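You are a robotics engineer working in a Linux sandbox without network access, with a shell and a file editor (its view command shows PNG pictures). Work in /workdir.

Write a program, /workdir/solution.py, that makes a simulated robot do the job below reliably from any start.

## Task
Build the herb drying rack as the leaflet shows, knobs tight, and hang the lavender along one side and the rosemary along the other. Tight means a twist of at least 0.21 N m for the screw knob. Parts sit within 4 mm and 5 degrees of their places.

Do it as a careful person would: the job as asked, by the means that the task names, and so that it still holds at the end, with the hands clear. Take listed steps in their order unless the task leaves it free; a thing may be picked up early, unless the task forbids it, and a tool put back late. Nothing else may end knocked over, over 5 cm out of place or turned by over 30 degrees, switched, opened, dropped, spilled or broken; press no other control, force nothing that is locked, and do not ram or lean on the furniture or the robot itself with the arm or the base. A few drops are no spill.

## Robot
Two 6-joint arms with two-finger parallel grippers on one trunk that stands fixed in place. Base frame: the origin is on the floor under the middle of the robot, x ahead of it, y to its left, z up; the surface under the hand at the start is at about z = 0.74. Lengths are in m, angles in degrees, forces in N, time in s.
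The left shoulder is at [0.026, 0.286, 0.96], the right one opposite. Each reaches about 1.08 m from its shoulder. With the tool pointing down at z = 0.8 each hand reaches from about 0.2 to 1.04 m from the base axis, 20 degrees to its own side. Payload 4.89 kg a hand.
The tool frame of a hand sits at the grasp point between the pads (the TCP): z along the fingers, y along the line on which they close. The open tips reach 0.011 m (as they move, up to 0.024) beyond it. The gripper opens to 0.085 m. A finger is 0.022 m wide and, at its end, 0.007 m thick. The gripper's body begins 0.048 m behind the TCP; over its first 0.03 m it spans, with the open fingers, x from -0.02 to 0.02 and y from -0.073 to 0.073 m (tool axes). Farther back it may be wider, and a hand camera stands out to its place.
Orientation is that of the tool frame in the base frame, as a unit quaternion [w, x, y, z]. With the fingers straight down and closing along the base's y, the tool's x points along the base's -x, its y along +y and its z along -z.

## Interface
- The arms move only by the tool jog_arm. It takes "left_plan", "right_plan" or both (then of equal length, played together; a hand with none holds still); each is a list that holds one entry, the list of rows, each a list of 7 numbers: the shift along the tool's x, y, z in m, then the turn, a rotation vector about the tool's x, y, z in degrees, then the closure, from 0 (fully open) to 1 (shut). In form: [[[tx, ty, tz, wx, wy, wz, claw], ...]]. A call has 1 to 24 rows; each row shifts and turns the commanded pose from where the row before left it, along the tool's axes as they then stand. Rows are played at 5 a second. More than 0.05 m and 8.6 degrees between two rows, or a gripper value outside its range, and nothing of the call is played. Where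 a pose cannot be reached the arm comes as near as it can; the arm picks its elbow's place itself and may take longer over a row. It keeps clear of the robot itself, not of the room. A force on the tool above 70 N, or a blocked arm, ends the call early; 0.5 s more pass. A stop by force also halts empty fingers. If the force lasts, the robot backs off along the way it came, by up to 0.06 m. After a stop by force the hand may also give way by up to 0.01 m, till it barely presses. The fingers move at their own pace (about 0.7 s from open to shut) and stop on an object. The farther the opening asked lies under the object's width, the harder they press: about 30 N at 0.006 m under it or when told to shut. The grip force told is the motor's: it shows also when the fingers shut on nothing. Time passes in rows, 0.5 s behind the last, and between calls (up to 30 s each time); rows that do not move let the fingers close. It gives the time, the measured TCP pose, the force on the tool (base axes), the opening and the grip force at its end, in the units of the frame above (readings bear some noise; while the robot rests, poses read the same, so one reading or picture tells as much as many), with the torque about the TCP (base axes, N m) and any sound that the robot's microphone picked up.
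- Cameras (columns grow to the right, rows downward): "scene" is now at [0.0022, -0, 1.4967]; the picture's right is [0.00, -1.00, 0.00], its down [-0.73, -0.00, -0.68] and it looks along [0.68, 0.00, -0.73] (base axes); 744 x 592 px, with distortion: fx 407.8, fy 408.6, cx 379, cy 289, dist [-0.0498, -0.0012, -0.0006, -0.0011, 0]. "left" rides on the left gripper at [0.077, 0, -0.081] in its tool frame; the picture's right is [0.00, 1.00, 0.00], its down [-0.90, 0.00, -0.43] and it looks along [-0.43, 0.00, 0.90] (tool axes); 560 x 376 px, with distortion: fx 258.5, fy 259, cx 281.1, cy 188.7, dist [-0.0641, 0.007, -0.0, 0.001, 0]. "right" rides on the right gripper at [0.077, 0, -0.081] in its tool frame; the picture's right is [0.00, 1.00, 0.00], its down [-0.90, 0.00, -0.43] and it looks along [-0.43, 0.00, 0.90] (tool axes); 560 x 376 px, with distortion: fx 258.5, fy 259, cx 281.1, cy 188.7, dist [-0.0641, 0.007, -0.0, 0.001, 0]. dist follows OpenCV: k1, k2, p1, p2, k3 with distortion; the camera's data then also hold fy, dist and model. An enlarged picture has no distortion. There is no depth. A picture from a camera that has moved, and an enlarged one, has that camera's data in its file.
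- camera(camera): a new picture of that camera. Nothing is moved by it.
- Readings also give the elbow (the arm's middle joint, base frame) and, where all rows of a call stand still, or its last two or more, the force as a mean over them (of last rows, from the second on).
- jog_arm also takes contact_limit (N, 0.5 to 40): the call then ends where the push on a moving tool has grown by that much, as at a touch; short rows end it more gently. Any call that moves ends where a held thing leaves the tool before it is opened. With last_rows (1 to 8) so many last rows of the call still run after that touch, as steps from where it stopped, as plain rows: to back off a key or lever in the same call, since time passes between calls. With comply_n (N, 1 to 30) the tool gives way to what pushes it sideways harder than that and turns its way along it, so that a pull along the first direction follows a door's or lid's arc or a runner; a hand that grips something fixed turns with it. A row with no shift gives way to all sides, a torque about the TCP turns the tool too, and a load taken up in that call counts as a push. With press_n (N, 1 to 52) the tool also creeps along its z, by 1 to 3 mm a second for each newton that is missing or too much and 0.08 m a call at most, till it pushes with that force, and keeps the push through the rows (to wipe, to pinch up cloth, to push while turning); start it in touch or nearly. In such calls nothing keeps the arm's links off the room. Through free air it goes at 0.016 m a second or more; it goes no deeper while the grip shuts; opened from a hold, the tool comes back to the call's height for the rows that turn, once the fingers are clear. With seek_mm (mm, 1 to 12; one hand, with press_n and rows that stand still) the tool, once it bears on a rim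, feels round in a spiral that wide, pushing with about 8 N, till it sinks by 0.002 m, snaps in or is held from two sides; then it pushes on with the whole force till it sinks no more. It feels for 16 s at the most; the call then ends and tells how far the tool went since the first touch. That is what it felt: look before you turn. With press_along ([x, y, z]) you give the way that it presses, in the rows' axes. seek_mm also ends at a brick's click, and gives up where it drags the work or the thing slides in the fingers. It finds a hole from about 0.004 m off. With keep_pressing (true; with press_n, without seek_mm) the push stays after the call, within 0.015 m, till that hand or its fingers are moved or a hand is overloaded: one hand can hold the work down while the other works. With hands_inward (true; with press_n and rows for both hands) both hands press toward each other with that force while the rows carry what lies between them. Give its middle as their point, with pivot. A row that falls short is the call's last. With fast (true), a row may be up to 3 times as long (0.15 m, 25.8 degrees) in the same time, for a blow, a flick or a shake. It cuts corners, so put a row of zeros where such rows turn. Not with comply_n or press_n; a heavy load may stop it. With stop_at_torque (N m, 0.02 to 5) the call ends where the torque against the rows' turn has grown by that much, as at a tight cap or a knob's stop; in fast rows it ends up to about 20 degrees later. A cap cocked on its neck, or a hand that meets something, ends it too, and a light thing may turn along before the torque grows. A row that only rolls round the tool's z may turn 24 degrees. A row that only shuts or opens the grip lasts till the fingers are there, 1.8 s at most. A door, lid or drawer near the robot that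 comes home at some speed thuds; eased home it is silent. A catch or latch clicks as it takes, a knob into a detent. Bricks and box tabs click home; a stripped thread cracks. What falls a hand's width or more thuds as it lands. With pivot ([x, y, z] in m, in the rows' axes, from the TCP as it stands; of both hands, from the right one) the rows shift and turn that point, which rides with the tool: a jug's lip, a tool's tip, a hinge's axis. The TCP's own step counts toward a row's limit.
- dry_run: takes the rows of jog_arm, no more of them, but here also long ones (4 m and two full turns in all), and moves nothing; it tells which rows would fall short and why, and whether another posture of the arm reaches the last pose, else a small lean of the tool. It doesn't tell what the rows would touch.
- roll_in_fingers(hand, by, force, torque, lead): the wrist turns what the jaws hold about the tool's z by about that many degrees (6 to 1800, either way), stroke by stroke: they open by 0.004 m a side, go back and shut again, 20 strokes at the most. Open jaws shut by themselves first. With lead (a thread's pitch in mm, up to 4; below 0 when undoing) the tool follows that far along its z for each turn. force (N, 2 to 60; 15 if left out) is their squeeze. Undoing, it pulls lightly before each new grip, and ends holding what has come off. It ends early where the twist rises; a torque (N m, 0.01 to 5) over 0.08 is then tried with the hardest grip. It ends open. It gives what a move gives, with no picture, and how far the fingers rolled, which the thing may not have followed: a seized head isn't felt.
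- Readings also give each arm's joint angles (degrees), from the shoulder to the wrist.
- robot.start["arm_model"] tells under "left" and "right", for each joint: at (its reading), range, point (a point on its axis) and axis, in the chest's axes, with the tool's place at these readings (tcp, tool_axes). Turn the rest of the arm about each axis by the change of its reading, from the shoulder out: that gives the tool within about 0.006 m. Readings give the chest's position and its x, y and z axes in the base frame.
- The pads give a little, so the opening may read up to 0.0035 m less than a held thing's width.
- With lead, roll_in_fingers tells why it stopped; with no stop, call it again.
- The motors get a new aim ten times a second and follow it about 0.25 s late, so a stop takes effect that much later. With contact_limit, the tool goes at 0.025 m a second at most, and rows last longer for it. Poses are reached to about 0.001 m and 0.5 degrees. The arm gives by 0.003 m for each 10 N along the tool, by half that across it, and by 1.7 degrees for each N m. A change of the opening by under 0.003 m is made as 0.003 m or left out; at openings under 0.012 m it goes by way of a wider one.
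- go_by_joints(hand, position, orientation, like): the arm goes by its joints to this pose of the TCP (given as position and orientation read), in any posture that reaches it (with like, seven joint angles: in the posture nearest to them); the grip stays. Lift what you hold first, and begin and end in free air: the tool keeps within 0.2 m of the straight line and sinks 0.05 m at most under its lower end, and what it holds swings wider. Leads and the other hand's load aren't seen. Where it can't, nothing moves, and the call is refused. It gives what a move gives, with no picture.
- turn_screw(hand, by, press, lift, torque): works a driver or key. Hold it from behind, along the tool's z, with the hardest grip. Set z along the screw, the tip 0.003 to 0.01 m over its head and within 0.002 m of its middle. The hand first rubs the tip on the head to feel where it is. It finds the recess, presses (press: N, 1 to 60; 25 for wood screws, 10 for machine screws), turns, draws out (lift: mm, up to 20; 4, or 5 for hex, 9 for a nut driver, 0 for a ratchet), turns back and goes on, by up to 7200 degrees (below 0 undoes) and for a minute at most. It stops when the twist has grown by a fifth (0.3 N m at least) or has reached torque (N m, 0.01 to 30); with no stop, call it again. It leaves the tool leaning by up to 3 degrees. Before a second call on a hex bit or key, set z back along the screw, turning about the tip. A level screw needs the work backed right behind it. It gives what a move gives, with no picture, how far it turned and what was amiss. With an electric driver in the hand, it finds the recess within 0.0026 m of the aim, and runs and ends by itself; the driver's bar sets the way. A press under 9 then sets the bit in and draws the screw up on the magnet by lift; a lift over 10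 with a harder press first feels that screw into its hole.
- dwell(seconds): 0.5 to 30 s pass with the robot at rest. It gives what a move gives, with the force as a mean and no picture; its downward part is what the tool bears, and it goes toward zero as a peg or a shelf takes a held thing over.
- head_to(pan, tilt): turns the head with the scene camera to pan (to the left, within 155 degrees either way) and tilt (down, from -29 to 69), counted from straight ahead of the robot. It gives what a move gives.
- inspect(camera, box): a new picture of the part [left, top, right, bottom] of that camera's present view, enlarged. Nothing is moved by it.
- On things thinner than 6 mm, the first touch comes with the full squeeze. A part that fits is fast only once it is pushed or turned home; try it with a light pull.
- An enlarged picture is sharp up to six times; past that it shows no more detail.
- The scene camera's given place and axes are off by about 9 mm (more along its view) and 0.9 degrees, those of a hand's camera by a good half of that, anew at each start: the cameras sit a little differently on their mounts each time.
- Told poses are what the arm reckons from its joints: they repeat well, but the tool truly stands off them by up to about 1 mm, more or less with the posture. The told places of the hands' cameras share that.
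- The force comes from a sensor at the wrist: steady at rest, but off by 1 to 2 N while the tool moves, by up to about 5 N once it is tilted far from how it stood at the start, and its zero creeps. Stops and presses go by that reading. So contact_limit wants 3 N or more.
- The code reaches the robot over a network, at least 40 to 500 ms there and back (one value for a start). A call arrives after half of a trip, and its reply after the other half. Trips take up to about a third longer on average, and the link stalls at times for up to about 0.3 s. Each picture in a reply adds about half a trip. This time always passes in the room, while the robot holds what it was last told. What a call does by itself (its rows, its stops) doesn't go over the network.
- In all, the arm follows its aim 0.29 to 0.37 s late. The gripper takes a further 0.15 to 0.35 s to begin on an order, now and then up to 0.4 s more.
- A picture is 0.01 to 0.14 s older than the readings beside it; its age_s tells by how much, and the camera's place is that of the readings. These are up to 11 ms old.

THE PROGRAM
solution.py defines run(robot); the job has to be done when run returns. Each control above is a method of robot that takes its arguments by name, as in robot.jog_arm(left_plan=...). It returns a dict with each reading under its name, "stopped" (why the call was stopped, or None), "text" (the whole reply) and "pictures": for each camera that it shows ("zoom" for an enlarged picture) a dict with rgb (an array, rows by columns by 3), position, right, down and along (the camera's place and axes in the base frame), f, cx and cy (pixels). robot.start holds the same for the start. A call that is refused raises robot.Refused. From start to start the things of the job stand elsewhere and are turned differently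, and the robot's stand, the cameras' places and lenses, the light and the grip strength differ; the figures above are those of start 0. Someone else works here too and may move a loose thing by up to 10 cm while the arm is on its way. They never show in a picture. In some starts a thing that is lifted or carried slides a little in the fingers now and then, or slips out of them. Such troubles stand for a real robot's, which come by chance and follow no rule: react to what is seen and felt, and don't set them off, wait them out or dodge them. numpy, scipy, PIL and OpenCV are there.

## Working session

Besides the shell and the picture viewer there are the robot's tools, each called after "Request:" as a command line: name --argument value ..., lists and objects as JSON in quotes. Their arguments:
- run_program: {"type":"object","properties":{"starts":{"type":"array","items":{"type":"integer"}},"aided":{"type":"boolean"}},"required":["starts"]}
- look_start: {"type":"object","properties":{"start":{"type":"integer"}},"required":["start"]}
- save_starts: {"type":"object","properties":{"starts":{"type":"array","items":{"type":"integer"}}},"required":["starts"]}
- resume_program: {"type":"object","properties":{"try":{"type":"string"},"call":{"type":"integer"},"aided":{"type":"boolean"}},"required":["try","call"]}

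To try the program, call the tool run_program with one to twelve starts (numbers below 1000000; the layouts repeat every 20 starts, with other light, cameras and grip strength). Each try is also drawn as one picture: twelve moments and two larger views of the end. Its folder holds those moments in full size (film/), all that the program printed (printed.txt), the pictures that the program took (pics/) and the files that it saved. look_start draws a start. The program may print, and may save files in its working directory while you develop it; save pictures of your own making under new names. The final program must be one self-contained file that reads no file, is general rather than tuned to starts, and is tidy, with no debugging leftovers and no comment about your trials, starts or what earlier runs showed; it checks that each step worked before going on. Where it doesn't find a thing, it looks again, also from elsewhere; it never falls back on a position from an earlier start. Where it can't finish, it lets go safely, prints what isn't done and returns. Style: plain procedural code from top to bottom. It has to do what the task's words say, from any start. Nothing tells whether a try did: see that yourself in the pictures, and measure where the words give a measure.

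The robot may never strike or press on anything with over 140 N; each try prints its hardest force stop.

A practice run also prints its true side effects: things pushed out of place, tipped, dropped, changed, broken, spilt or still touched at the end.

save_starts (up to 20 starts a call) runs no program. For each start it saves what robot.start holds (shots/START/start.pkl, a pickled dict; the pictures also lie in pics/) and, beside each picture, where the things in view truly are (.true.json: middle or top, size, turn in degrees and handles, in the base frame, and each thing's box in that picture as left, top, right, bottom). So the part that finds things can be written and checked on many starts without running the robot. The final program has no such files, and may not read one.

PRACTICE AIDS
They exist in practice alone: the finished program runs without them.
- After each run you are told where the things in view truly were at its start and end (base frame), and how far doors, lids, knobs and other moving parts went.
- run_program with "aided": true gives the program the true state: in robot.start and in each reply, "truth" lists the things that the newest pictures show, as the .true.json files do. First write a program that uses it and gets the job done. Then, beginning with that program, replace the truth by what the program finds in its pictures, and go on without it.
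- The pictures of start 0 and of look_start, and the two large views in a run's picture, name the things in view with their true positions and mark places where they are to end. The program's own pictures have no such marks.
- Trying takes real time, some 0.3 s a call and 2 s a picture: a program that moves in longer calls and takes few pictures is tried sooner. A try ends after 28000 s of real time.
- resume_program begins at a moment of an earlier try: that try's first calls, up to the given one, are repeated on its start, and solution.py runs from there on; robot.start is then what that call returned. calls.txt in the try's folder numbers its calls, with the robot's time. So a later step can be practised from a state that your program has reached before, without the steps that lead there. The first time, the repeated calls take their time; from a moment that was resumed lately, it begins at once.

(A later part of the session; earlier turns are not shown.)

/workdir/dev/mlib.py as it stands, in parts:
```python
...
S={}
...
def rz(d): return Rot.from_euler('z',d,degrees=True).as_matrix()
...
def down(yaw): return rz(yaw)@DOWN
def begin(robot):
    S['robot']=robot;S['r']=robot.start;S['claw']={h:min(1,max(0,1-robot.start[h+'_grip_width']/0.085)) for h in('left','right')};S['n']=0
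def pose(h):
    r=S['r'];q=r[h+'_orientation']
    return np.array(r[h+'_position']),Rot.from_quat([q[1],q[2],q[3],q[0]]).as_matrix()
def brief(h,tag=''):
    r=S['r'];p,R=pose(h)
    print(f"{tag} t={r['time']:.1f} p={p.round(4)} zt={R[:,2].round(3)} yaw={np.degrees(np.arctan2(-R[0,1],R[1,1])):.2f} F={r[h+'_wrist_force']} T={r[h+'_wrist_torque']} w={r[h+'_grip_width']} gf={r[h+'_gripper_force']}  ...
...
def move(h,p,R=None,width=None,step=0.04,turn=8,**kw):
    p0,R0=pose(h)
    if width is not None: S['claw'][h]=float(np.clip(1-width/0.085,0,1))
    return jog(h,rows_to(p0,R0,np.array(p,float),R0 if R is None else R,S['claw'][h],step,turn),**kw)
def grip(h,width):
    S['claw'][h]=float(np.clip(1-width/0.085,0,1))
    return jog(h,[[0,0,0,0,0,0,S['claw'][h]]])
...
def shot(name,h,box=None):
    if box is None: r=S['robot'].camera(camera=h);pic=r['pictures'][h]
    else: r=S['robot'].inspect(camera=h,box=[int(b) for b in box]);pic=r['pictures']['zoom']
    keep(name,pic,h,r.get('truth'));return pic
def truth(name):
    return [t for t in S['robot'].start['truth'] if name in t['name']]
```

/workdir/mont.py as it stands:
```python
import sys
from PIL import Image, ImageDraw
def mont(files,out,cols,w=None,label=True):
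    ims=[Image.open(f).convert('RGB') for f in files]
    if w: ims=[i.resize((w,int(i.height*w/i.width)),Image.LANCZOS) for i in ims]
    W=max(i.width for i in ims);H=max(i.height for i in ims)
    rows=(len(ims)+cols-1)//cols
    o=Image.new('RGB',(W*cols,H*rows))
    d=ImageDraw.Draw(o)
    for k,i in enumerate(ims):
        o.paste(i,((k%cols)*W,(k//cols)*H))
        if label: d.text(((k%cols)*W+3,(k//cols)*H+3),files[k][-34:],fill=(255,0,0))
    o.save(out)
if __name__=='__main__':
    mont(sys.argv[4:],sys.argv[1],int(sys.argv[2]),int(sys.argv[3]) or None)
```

Request:
run_program --starts '[0]' --aided true

```text
start 0: the program ran to its end; ended at 27 s after 17 calls; force stops 0; side effects: none; picture: runs/003_start0/film.png
truly, at the start (base frame, m): herb rack base middle [0.688, -0.029, 0.755], turned -94.0 degrees; rack post middle [0.791, 0.318, 0.848], turned -89.0 degrees; bud dish middle [0.555, 0.275, 0.753], turned -89.0 degrees; rack post middle [0.792, 0.243, 0.848], turned -89.0 degrees; bud dish middle [0.645, 0.276, 0.753], turned -89.0 degrees; slotted rail middle [0.664, 0.389, 0.75], turned 1.0 degrees; lavender bunch middle [0.58, -0.251, 0.756], turned -94.0 degrees; lavender bunch middle [0.577, -0.307, 0.756], turned -94.0 degrees; lavender bunch middle [0.574, -0.363, 0.756], turned -94.0 degrees; lavender bunch middle [0.571, -0.419, 0.756], turned -94.0 degrees; rosemary bunch middle [0.75, -0.261, 0.756], turned -94.0 degrees; rosemary bunch middle [0.747, -0.317, 0.756], turned -94.0 degrees; rosemary bunch middle [0.744, -0.373, 0.756], turned -94.0 degrees; rosemary bunch middle [0.74, -0.429, 0.756], turned -94.0 degrees; screw knob middle [0.748, 0.326, 0.754], turned 60.0 degrees; screw knob middle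 [0.709, 0.255, 0.754], turned -90.0 degrees
truly, at the end (base frame, m): herb rack base middle [0.688, -0.029, 0.755], turned -94.0 degrees; rack post middle [0.791, 0.318, 0.848], turned -89.0 degrees; bud dish middle [0.555, 0.275, 0.753], turned -89.0 degrees; rack post middle [0.792, 0.243, 0.848], turned -89.0 degrees; bud dish middle [0.645, 0.276, 0.753], turned -89.0 degrees; slotted rail middle [0.664, 0.389, 0.75], turned 1.0 degrees; lavender bunch middle [0.58, -0.251, 0.756], turned -94.0 degrees; lavender bunch middle [0.577, -0.307, 0.756], turned -94.0 degrees; lavender bunch middle [0.574, -0.363, 0.756], turned -94.0 degrees; lavender bunch middle [0.571, -0.419, 0.756], turned -94.0 degrees; rosemary bunch middle [0.75, -0.261, 0.756], turned -94.0 degrees; rosemary bunch middle [0.747, -0.317, 0.756], turned -94.0 degrees; rosemary bunch middle [0.744, -0.373, 0.756], turned -94.0 degrees; rosemary bunch middle [0.74, -0.429, 0.756], turned -94.0 degrees; screw knob middle [0.748, 0.326, 0.754], turned 60.0 degrees; screw knob middle [0.709, 0.255, 0.754], turned -90.0 degrees
 t=8.9 p=[ 0.6886 -0.029   0.8014] zt=[ 0.     0.003 -1.   ] yaw=-94.13 F=[-0.1, 0.1, 0.8] T=[-0.02, -0.03, 0.02] w=0.0297 gf=0.1 stop=None ["left joints allow a turn about the tool's z of: [100.0, -240.0]"]
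 t=11.1 p=[ 0.6888 -0.0289  0.7937] zt=[-0.001  0.001 -1.   ] yaw=-93.89 F=[0.1, -0.3, 1.6] T=[0.04, 0.06, 0.0] w=0.0297 gf=0.1 stop=stopped in row 1 (left hand): the force on the tool changed by as much as was asked; the commanded pose now lies on the row's line, as far along as the tool got ["left joints allow a turn about the tool's z of: [100.0, -240.0]", "stopped in row 1 (left hand): the force on the tool changed by as much as was asked; the commanded pose now lies on the row's line, as far along as the tool got"]
 t=12.5 p=[ 0.6889 -0.0289  0.7936] zt=[-0.001  0.001 -1.   ] yaw=-93.89 F=[0.4, -0.3, 1.1] T=[0.02, 0.03, 0.02] w=0.0297 gf=0.1 stop=stopped in row 1 (left hand): the force on the tool changed by as much as was asked; the commanded pose now lies on the row's line, as far along as the tool got ["left joints allow a turn about the tool's z of: [100.0, -240.0]", "stopped in row 1 (left hand): the force on the tool changed by as much as was asked; the commanded pose now lies on the row's line, as far along as the tool got"]
 t=13.7 p=[ 0.6889 -0.029   0.7944] zt=[-0.001  0.001 -1.   ] yaw=-93.89 F=[-0.1, -0.2, 0.2] T=[0.03, -0.01, 0.01] w=0.0297 gf=0.0 stop=None ["left joints allow a turn about the tool's z of: [100.0, -240.0]"]
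 t=15.5 p=[ 0.6889 -0.0291  0.7944] zt=[-0.001  0.001 -1.   ] yaw=-93.89 F=[0.0, -0.1, 0.1] T=[0.01, 0.0, 0.0] w=0.0 gf=24.0 stop=None ["left joints allow a turn about the tool's z of: [100.0, -240.0]"]
 t=19.2 p=[ 0.6187 -0.018   0.7945] zt=[ 0.  0. -1.] yaw=-93.89 F=[0.1, -0.5, 0.0] T=[0.09, 0.0, 0.0] w=0.0 gf=23.9 stop=None ["left joints allow a turn about the tool's z of: [100.0, -240.0]"]
 t=22.7 p=[ 0.6189 -0.0183  0.7947] zt=[ 0.001  0.002 -1.   ] yaw=-58.98 F=[0.3, -0.4, 0.1] T=[0.05, 0.04, 0.0] w=0.0 gf=24.7 stop=None ["left joints allow a turn about the tool's z of: [140.0, -200.0]"]
 t=24.4 p=[ 0.6189 -0.0183  0.7947] zt=[ 0.001  0.002 -1.   ] yaw=-59.08 F=[0.2, -0.3, 0.1] T=[0.03, 0.02, 0.0] w=0.03 gf=0.0 stop=None ["left joints allow a turn about the tool's z of: [140.0, -200.0]"]
 t=26.3 p=[ 0.6183 -0.0183  0.9436] zt=[ 0.001  0.002 -1.   ] yaw=-59.08 F=[0.1, 0.2, -0.4] T=[-0.03, 0.02, -0.01] w=0.03 gf=0.1 stop=None ["left joints allow a turn about the tool's z of: [140.0, -200.0]"]
84.25263023376465
```

```bash
cd /workdir; R=runs/003_start0; head -8 $R/printed.txt; ls $R $R/pics; cat $R/calls.txt | cut -c1-200
```

```text
 t=1.6 p=[ 0.4997 -0.4501  1.0996] zt=[ 0.002  0.002 -1.   ] yaw=0.00 F=[0.3, -0.7, 0.3] T=[0.1, 0.05, -0.01] w=0.0853 gf=0.1 stop=None ["right joints allow a turn about the tool's z of: [190.0, -150.0]"]
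dict_keys([]) 5.064701557159424
 t=4.4 p=[ 0.7383 -0.0292  0.9493] zt=[-0.002  0.    -1.   ] yaw=-0.00 F=[0.0, 0.1, 0.1] T=[-0.03, -0.01, 0.0] w=0.0853 gf=0.1 stop=None ["left joints allow a turn about the tool's z of: [200.0, -150.0]"]
dict_keys([]) 14.13965106010437
19.746872901916504
24.272417068481445
 t=8.9 p=[ 0.6886 -0.029   0.8014] zt=[ 0.     0.003 -1.   ] yaw=-94.13 F=[-0.1, 0.1, 0.8] T=[-0.02, -0.03, 0.02] w=0.0297 gf=0.1 stop=None ["left joints allow a turn about the tool's z of: [100.0, -240.0]"]
 t=11.1 p=[ 0.6888 -0.0289  0.7937] zt=[-0.001  0.001 -1.   ] yaw=-93.89 F=[0.1, -0.3, 1.6] T=[0.04, 0.06, 0.0] w=0.0297 gf=0.1 stop=stopped in row 1 (left hand): the force on the tool changed by as much as was asked; the commanded pose now lies on the row's line, as far along as the tool got ["left joints allow a turn about the tool's z of: [100.0, -240.0]", "stopped in row 1 (left hand): the force on the tool changed by as much as was asked; the commanded pose now lies on the row's line, as far along as the tool got"]
runs/003_start0:
b0.pkl
b1.pkl
b2.pkl
b3.pkl
b4.pkl
b5.pkl
calls.txt
film
film.png
pics
printed.txt
solution.py

runs/003_start0/pics:
000_left.json
000_left.png
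000_right.json
000_right.png
000_scene.json
000_scene.png
003_left.json
003_left.png
004_zoom.json
004_zoom.png
007_left.json
007_left.png
013_left.json
013_left.png
014_zoom.json
014_zoom.png
021_left.json
021_left.png
1 1.6 s jog_arm
2 4.4 s jog_arm
3 4.8 s camera
4 5.4 s inspect
5 8.9 s jog_arm
6 9.3 s camera
7 11.1 s jog_arm
8 12.5 s jog_arm
9 13.7 s jog_arm
10 15.5 s jog_arm
11 15.9 s camera
12 16.4 s inspect
13 19.2 s jog_arm
14 22.7 s jog_arm
15 24.4 s jog_arm
16 26.3 s jog_arm
17 26.6 s camera
```

```bash
cd /workdir; R=runs/003_start0/pics; python3 mont.py /tmp/a.png 3 560 $R/003_left.png $R/004_zoom.png $R/007_left.png $R/013_left.png $R/014_zoom.png $R/021_left.png
```

```text
(no output)
```

View /tmp/a.png

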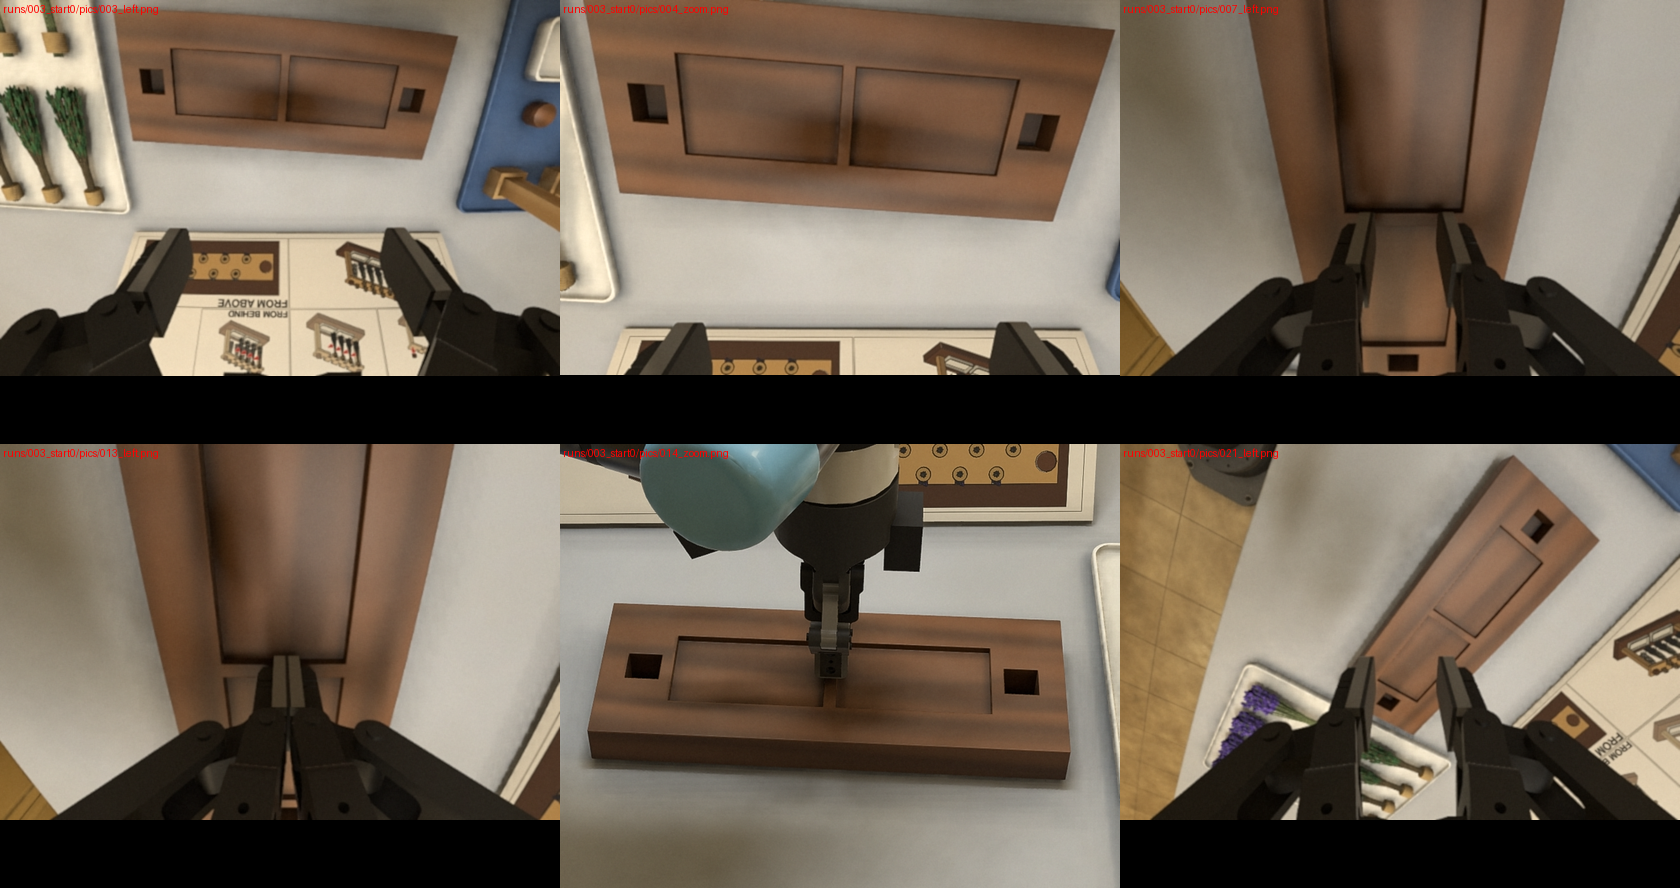

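```bash
cd /workdir; cat >> dev/mlib.py <<'E'
CAM_P=np.array([0.077,0,-0.081]);CAM_R=np.array([[0,1,0],[-0.9023,0,-0.4312],[-0.4312,0,0.9023]])
def box_for(h,P,margin=4):
    p,R=pose(h);c=S['robot'].start['pictures'][h]
    X=((np.array(P)-p)@R-CAM_P)@CAM_R.T;x=X[:,:2]/X[:,2:];r2=(x**2).sum(1,keepdims=True)
    uv=x*(1+c['dist'][0]*r2+c['dist'][1]*r2**2)*c['f']+[c['cx'],c['cy']]
    return np.clip(np.r_[uv.min(0)-margin,uv.max(0)+margin],0,[560,376,560,376])
def cube(c,r): return np.array(c)+np.array([[a,b,d] for a in(-1,1) for b in(-1,1) for d in(-1,1)])*r
def view_pose(target,height,yaw,lean=10):
    R=down(yaw);cam=np.array(target)+[0,0,height]+R[:,0]*height*np.tan(np.radians(lean))
    return cam-R@CAM_P,R
E
cat > dev/e2.py <<'E'
def run(robot):
    begin(robot);t0=time.time()
    b=truth('base')[0];c=np.array(b['centre']);by=(b['yaw']+180)%180-90
    bu=truth('lavender')[0];a=np.radians(bu['yaw']+90);u=np.array([np.cos(a),np.sin(a),0]);bc=np.array(bu['centre'])
    move('right',*view_pose(bc,0.2,0));shot('bunch0','right',box_for('right',cube(bc,[.08,.02,.015])))
    shot('bunch1','right',box_for('right',cube(bc+u*.055,[.025,.015,.012])))
    move('right',*view_pose(bc,0.16,-90,35));shot('bunch2','right',box_for('right',cube(bc,[.08,.02,.015])))
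    shot('bunch3','right',box_for('right',cube(bc+u*.055,[.025,.015,.012])))
    move('right',[0.5,-0.45,1.1],down(0))
    for k,(yaw,hh,lean) in enumerate([(0,.28,10),(-70,.3,10),(70,.3,10),(160,.3,12),(0,.2,5)]):
        move('left',*view_pose(c+[0,0,.015],hh,yaw,lean));brief('left')
        shot(f'base{k}','left',box_for('left',cube([0,0,0],[.06,.155,.015])@rz(by).T+c,8))
    move('left',[c[0]-0.14,c[1],0.80],down(0))
    shot('fing0','left');shot('fing1','left',[110,215,210,325]);shot('fing2','left',[365,215,465,325])
    grip('left',0.05);shot('fing3','left',[190,200,380,327]);brief('left')
    grip('left',0.02);shot('fing4','left',[190,200,380,327]);brief('left')
    move('left',[c[0],c[1],0.80],down(by));brief('left')
    r=move('left',[c[0],c[1],0.78],contact_limit=5);brief('left')
    r=move('left',pose('left')[0]+[0,0,0.0005]);brief('left')
    grip('left',0);brief('left')
    shot('b3','left',[190,160,380,287])
    r=move('left',pose('left')[0]+[-0.07,0.01,0],step=0.01);brief('left')
    r=move('left',pose('left')[0],rz(35)@pose('left')[1],turn=4);brief('left')
    grip('left',0.03);brief('left')
    r=move('left',pose('left')[0]+[0,0,0.2],width=0.085);brief('left')
    rc=np.array(truth('rail')[0]['centre'])
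    move('left',*view_pose(rc+[-.06,0,0],0.2,0,15));shot('rail0','left',box_for('left',cube(rc+[-.06,0,0],[.09,.035,.006])))
    shot('rail1','left',box_for('left',cube(rc+[-.06,0,0],[.03,.035,.006])))
    d=np.array(truth('dish')[0]['centre']);shot('dish0','left',box_for('left',cube(d,[.035,.055,.01])))
    move('left',*view_pose(rc+[-.06,0,0],0.2,90,25));shot('rail2','left',box_for('left',cube(rc,[.145,.035,.006])))
    shot('rail3','left',box_for('left',cube(rc+[-.06,0,0],[.03,.035,.006])))
    shot('dish1','left',box_for('left',cube(d,[.035,.055,.01])))
    k=np.array(truth('knob')[1]['centre']);shot('knob0','left',box_for('left',cube(k,[.015,.015,.012])))
    move('left',*view_pose(d,0.2,0,15));shot('dish2','left',box_for('left',cube(d,[.035,.055,.01])))
    move('left',pose('left')[0]*[1,1,0]+[0,0,1.0])
    pc=np.array(truth('post')[1]['centre'])
    move('left',pc*[1,1,0]+[-0.02,0,1.0]);shot('post0','left');shot('post1','left',box_for('left',cube(pc+[0,0,.09],[.015,.015,.02])))
    shot('post2','left',box_for('left',cube(pc-[0,0,.09],[.02,.02,.02])));shot('knob1','left',box_for('left',cube(k,[.015,.015,.012])))
    move('left',pc*[1,1,0]+[0,-0.02,1.0],down(90));shot('post3','left');shot('post4','left',box_for('left',cube(pc+[0,0,.09],[.015,.015,.02])))
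    print(time.time()-t0)
E
cat dev/mlib.py dev/e2.py > solution.py
```

```text
(no output)
```

Request:
run_program --starts '[0,12]' --aided true

```text
start 0: the program ran to its end; ended at 82 s after 54 calls; force stops 0; side effects: none; picture: runs/004_start0/film.png
truly, at the start (base frame, m): herb rack base middle [0.688, -0.029, 0.755], turned -94.0 degrees; rack post middle [0.791, 0.318, 0.848], turned -89.0 degrees; bud dish middle [0.555, 0.275, 0.753], turned -89.0 degrees; rack post middle [0.792, 0.243, 0.848], turned -89.0 degrees; bud dish middle [0.645, 0.276, 0.753], turned -89.0 degrees; slotted rail middle [0.664, 0.389, 0.75], turned 1.0 degrees; lavender bunch middle [0.58, -0.251, 0.756], turned -94.0 degrees; lavender bunch middle [0.577, -0.307, 0.756], turned -94.0 degrees; lavender bunch middle [0.574, -0.363, 0.756], turned -94.0 degrees; lavender bunch middle [0.571, -0.419, 0.756], turned -94.0 degrees; rosemary bunch middle [0.75, -0.261, 0.756], turned -94.0 degrees; rosemary bunch middle [0.747, -0.317, 0.756], turned -94.0 degrees; rosemary bunch middle [0.744, -0.373, 0.756], turned -94.0 degrees; rosemary bunch middle [0.74, -0.429, 0.756], turned -94.0 degrees; screw knob middle [0.748, 0.326, 0.754], turned 60.0 degrees; screw knob middle [0.709, 0.255, 0.754], turned -90.0 degrees
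truly, at the end (base frame, m): herb rack base middle [0.618, -0.019, 0.755], turned -60.0 degrees; rack post middle [0.791, 0.318, 0.848], turned -89.0 degrees; bud dish middle [0.555, 0.275, 0.753], turned -89.0 degrees; rack post middle [0.792, 0.243, 0.848], turned -89.0 degrees; bud dish middle [0.645, 0.276, 0.753], turned -89.0 degrees; slotted rail middle [0.664, 0.389, 0.75], turned 1.0 degrees; lavender bunch middle [0.58, -0.251, 0.756], turned -94.0 degrees; lavender bunch middle [0.577, -0.307, 0.756], turned -94.0 degrees; lavender bunch middle [0.574, -0.363, 0.756], turned -94.0 degrees; lavender bunch middle [0.571, -0.419, 0.756], turned -94.0 degrees; rosemary bunch middle [0.75, -0.261, 0.756], turned -94.0 degrees; rosemary bunch middle [0.747, -0.317, 0.756], turned -94.0 degrees; rosemary bunch middle [0.744, -0.373, 0.756], turned -94.0 degrees; rosemary bunch middle [0.74, -0.429, 0.756], turned -94.0 degrees; screw knob middle [0.748, 0.326, 0.754], turned 60.0 degrees; screw knob middle [0.709, 0.255, 0.754], turned -90.0 degrees
0.0853 gf=0.0 stop=None ["left joints allow a turn about the tool's z of: [190.0, -150.0]"]
 t=37.4 p=[ 0.5478 -0.0296  0.7994] zt=[ 0.006 -0.004 -1.   ] yaw=-0.12 F=[0.5, -0.1, 0.1] T=[0.02, 0.07, 0.0] w=0.0505 gf=0.0 stop=None ["left joints allow a turn about the tool's z of: [200.0, -140.0]"]
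 t=39.8 p=[ 0.5478 -0.0296  0.7994] zt=[ 0.006 -0.004 -1.   ] yaw=-0.12 F=[0.4, -0.2, 0.3] T=[0.04, 0.05, 0.0] w=0.0205 gf=0.1 stop=None ["left joints allow a turn about the tool's z of: [200.0, -140.0]"]
 t=42.1 p=[ 0.6882 -0.0288  0.7995] zt=[-0.008 -0.002 -1.   ] yaw=-3.67 F=[-0.3, -0.3, 0.0] T=[0.03, -0.05, 0.01] w=0.0205 gf=0.1 stop=None ["left joints allow a turn about the tool's z of: [190.0, -150.0]"]
 t=43.9 p=[ 0.6879 -0.0285  0.7891] zt=[-0.004  0.    -1.   ] yaw=-3.67 F=[-0.1, -0.2, 1.1] T=[0.03, -0.05, 0.0] w=0.0205 gf=0.0 stop=stopped in row 1 (left hand): the force on the tool changed by as much as was asked; the commanded pose now lies on the row's line, as far along as the tool got ["left joints allow a turn about the tool's z of: [190.0, -150.0]", "stopped in row 1 (left hand): the force on the tool changed by as much as was asked; the commanded pose now lies on the row's line, as far along as the tool got"]
 t=45.1 p=[ 0.688  -0.0285  0.7891] zt=[-0.004 -0.002 -1.   ] yaw=-3.67 F=[-0.1, -0.1, 0.8] T=[0.01, 0.01, 0.02] w=0.0205 gf=0.0 stop=None ["left joints allow a turn about the tool's z of: [190.0, -150.0]"]
 t=46.7 p=[ 0.6879 -0.0288  0.7894] zt=[-0.004  0.    -1.   ] yaw=-3.90 F=[0.1, 0.0, 0.3] T=[-0.03, -0.12, -0.07] w=0.0081 gf=30.3 stop=None ["left joints allow a turn about the tool's z of: [190.0, -150.0]"]
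 t=49.9 p=[ 0.6185 -0.019   0.7892] zt=[ 0.002 -0.    -1.   ] yaw=-3.78 F=[4.6, -0.3, 0.0] T=[0.05, 0.18, 0.01] w=0.0081 gf=29.4 stop=None ["left joints allow a turn about the tool's z of: [190.0, -150.0]"]
 t=52.7 p=[ 0.618  -0.0187  0.7891] zt=[-0.004 -0.001 -1.   ] yaw=30.38 F=[-0.8, 0.2, 0.1] T=[0.1, -0.06, -0.49] w=0.0081 gf=30.3 stop=None ["left joints allow a turn about the tool's z of: [230.0, -110.0]"]
 t=54.3 p=[ 0.618  -0.0187  0.7891] zt=[-0.004 -0.001 -1.   ] yaw=31.43 F=[0.1, -0.3, 0.0] T=[0.04, 0.0, 0.01] w=0.0297 gf=0.1 stop=None ["left joints allow a turn about the tool's z of: [230.0, -110.0]"]
 t=56.5 p=[ 0.618  -0.0192  0.9893] zt=[-0.001 -0.002 -1.   ] yaw=31.43 F=[-0.1, 0.3, -0.8] T=[-0.04, -0.01, 0.01] w=0.0848 gf=0.1 stop=None ["left joints allow a turn about the tool's z of: [230.0, -110.0]"]
98.21751403808594

start 12: the program ran to its end; ended at 65 s after 54 calls; force stops 0; side effects: none; picture: runs/004_start12/film.png
truly, at the start (base frame, m): herb rack base middle [0.688, 0.019, 0.755], turned -93.0 degrees; rack post middle [0.794, 0.343, 0.848], turned -91.0 degrees; bud dish middle [0.556, 0.308, 0.753], turned -91.0 degrees; rack post middle [0.793, 0.268, 0.848], turned -91.0 degrees; bud dish middle [0.646, 0.306, 0.753], turned -91.0 degrees; slotted rail middle [0.67, 0.418, 0.75], turned -1.0 degrees; lavender bunch middle [0.582, -0.206, 0.756], turned -91.0 degrees; lavender bunch middle [0.582, -0.262, 0.756], turned -91.0 degrees; lavender bunch middle [0.582, -0.318, 0.756], turned -91.0 degrees; lavender bunch middle [0.582, -0.374, 0.756], turned -91.0 degrees; rosemary bunch middle [0.752, -0.206, 0.756], turned -91.0 degrees; rosemary bunch middle [0.752, -0.262, 0.756], turned -91.0 degrees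; rosemary bunch middle [0.752, -0.318, 0.756], turned -91.0 degrees; rosemary bunch middle [0.752, -0.374, 0.756], turned -91.0 degrees; screw knob middle [0.726, 0.344, 0.754], turned 89.0 degrees; screw knob middle [0.725, 0.298, 0.754], turned 68.0 degrees
truly, at the end (base frame, m): herb rack base middle [0.617, 0.029, 0.755], turned -78.0 degrees; rack post middle [0.794, 0.343, 0.848], turned -91.0 degrees; bud dish middle [0.556, 0.308, 0.753], turned -91.0 degrees; rack post middle [0.793, 0.268, 0.848], turned -91.0 degrees; bud dish middle [0.646, 0.306, 0.753], turned -91.0 degrees; slotted rail middle [0.67, 0.418, 0.75], turned -1.0 degrees; lavender bunch middle [0.582, -0.206, 0.756], turned -91.0 degrees; lavender bunch middle [0.582, -0.262, 0.756], turned -91.0 degrees; lavender bunch middle [0.582, -0.318, 0.756], turned -91.0 degrees; lavender bunch middle [0.582, -0.374, 0.756], turned -91.0 degrees; rosemary bunch middle [0.752, -0.206, 0.756], turned -91.0 degrees; rosemary bunch middle [0.752, -0.262, 0.756], turned -91.0 degrees; rosemary bunch middle [0.752, -0.318, 0.756], turned -91.0 degrees; rosemary bunch middle [0.752, -0.374, 0.756], turned -91.0 degrees; screw knob middle [0.726, 0.344, 0.754], turned 89.0 degrees; screw knob middle [0.725, 0.298, 0.754], turned 68.0 degrees
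=[0.05, -0.06, -0.01] w=0.0851 gf=0.0 stop=None ["left joints allow a turn about the tool's z of: [190.0, -150.0]"]
 t=30.9 p=[0.548  0.0201 0.8011] zt=[-0.004  0.    -1.   ] yaw=-0.23 F=[0.2, 0.1, -0.4] T=[0.03, 0.03, 0.01] w=0.0503 gf=0.0 stop=None ["left joints allow a turn about the tool's z of: [200.0, -140.0]"]
 t=32.7 p=[0.5481 0.0201 0.801 ] zt=[-0.004  0.    -1.   ] yaw=-0.23 F=[0.6, 0.0, -0.5] T=[0.04, 0.08, 0.01] w=0.0204 gf=0.1 stop=None ["left joints allow a turn about the tool's z of: [200.0, -140.0]"]
 t=34.4 p=[0.688  0.0187 0.8007] zt=[ 0.002 -0.004 -1.   ] yaw=-2.75 F=[-0.3, 0.6, -0.3] T=[-0.07, -0.05, 0.01] w=0.0204 gf=0.0 stop=None ["left joints allow a turn about the tool's z of: [190.0, -150.0]"]
 t=35.9 p=[0.6881 0.019  0.7901] zt=[ 0.004 -0.002 -1.   ] yaw=-2.75 F=[0.2, -0.4, 0.9] T=[0.07, -0.01, 0.03] w=0.0204 gf=0.1 stop=stopped in row 1 (left hand): the force on the tool changed by as much as was asked; the commanded pose now lies on the row's line, as far along as the tool got ["left joints allow a turn about the tool's z of: [190.0, -150.0]", "stopped in row 1 (left hand): the force on the tool changed by as much as was asked; the commanded pose now lies on the row's line, as far along as the tool got"]
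 t=36.9 p=[0.688  0.019  0.7901] zt=[ 0.006 -0.004 -1.   ] yaw=-2.75 F=[0.0, -0.3, 0.3] T=[0.07, -0.02, 0.02] w=0.0204 gf=0.1 stop=None ["left joints allow a turn about the tool's z of: [190.0, -150.0]"]
 t=38.4 p=[0.6879 0.0187 0.7905] zt=[ 0.006 -0.004 -1.   ] yaw=-2.98 F=[0.1, -1.7, 0.7] T=[-0.02, 0.01, -0.13] w=0.0081 gf=21.1 stop=None ["left joints allow a turn about the tool's z of: [190.0, -150.0]"]
 t=41.0 p=[0.6182 0.0286 0.7901] zt=[ 0.008 -0.004 -1.   ] yaw=-2.75 F=[2.9, -0.1, 0.0] T=[0.03, 0.07, -0.05] w=0.0081 gf=20.5 stop=None ["left joints allow a turn about the tool's z of: [190.0, -150.0]"]
 t=43.5 p=[0.6179 0.0282 0.7905] zt=[ 0.004  0.001 -1.   ] yaw=31.10 F=[-0.7, 0.4, 0.2] T=[0.02, -0.12, -0.57] w=0.0163 gf=20.3 stop=None ["left joints allow a turn about the tool's z of: [230.0, -120.0]"]
 t=45.1 p=[0.6179 0.0281 0.7905] zt=[ 0.002 -0.001 -1.   ] yaw=32.16 F=[-0.1, 0.4, -0.3] T=[-0.04, 0.01, -0.02] w=0.03 gf=0.1 stop=None ["left joints allow a turn about the tool's z of: [230.0, -120.0]"]
 t=46.8 p=[0.6182 0.0285 0.991 ] zt=[ 0.007 -0.002 -1.   ] yaw=32.05 F=[0.1, 0.4, -0.7] T=[-0.03, 0.01, -0.02] w=0.0851 gf=0.1 stop=None ["left joints allow a turn about the tool's z of: [230.0, -120.0]"]
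85.05238056182861
```

```bash
cd /workdir; ls runs
```

```text
002_start0
003_start0
004_start0
004_start12
```

```bash
cd /workdir; cat > dev/pm.py <<'E'
import sys,pickle,numpy as np
from PIL import Image,ImageDraw
out,cols,d=sys.argv[1],int(sys.argv[2]),sys.argv[3]
ims=[Image.fromarray(pickle.load(open(f'{d}/{n}.pkl','rb'))['pic']['rgb']) for n in sys.argv[4:]]
W=max(i.width for i in ims);H=max(i.height for i in ims)
o=Image.new('RGB',(W*cols,H*((len(ims)+cols-1)//cols)));D=ImageDraw.Draw(o)
for k,i in enumerate(ims): o.paste(i,(k%cols*W,k//cols*H));D.text((k%cols*W+3,k//cols*H+3),sys.argv[4+k],fill=(255,0,0))
o.save(out)
E
python3 dev/pm.py /tmp/a.png 3 runs/004_start0 bunch0 bunch1 bunch2 bunch3 rail0 rail1 rail2 rail3 dish0 dish1 dish2 knob0; python3 dev/pm.py /tmp/b.png 3 runs/004_start0 post0 post1 post2 post3 post4 knob1 fing1 fing2 fing3 fing4 b3 base1
```

```text
(no output)
```

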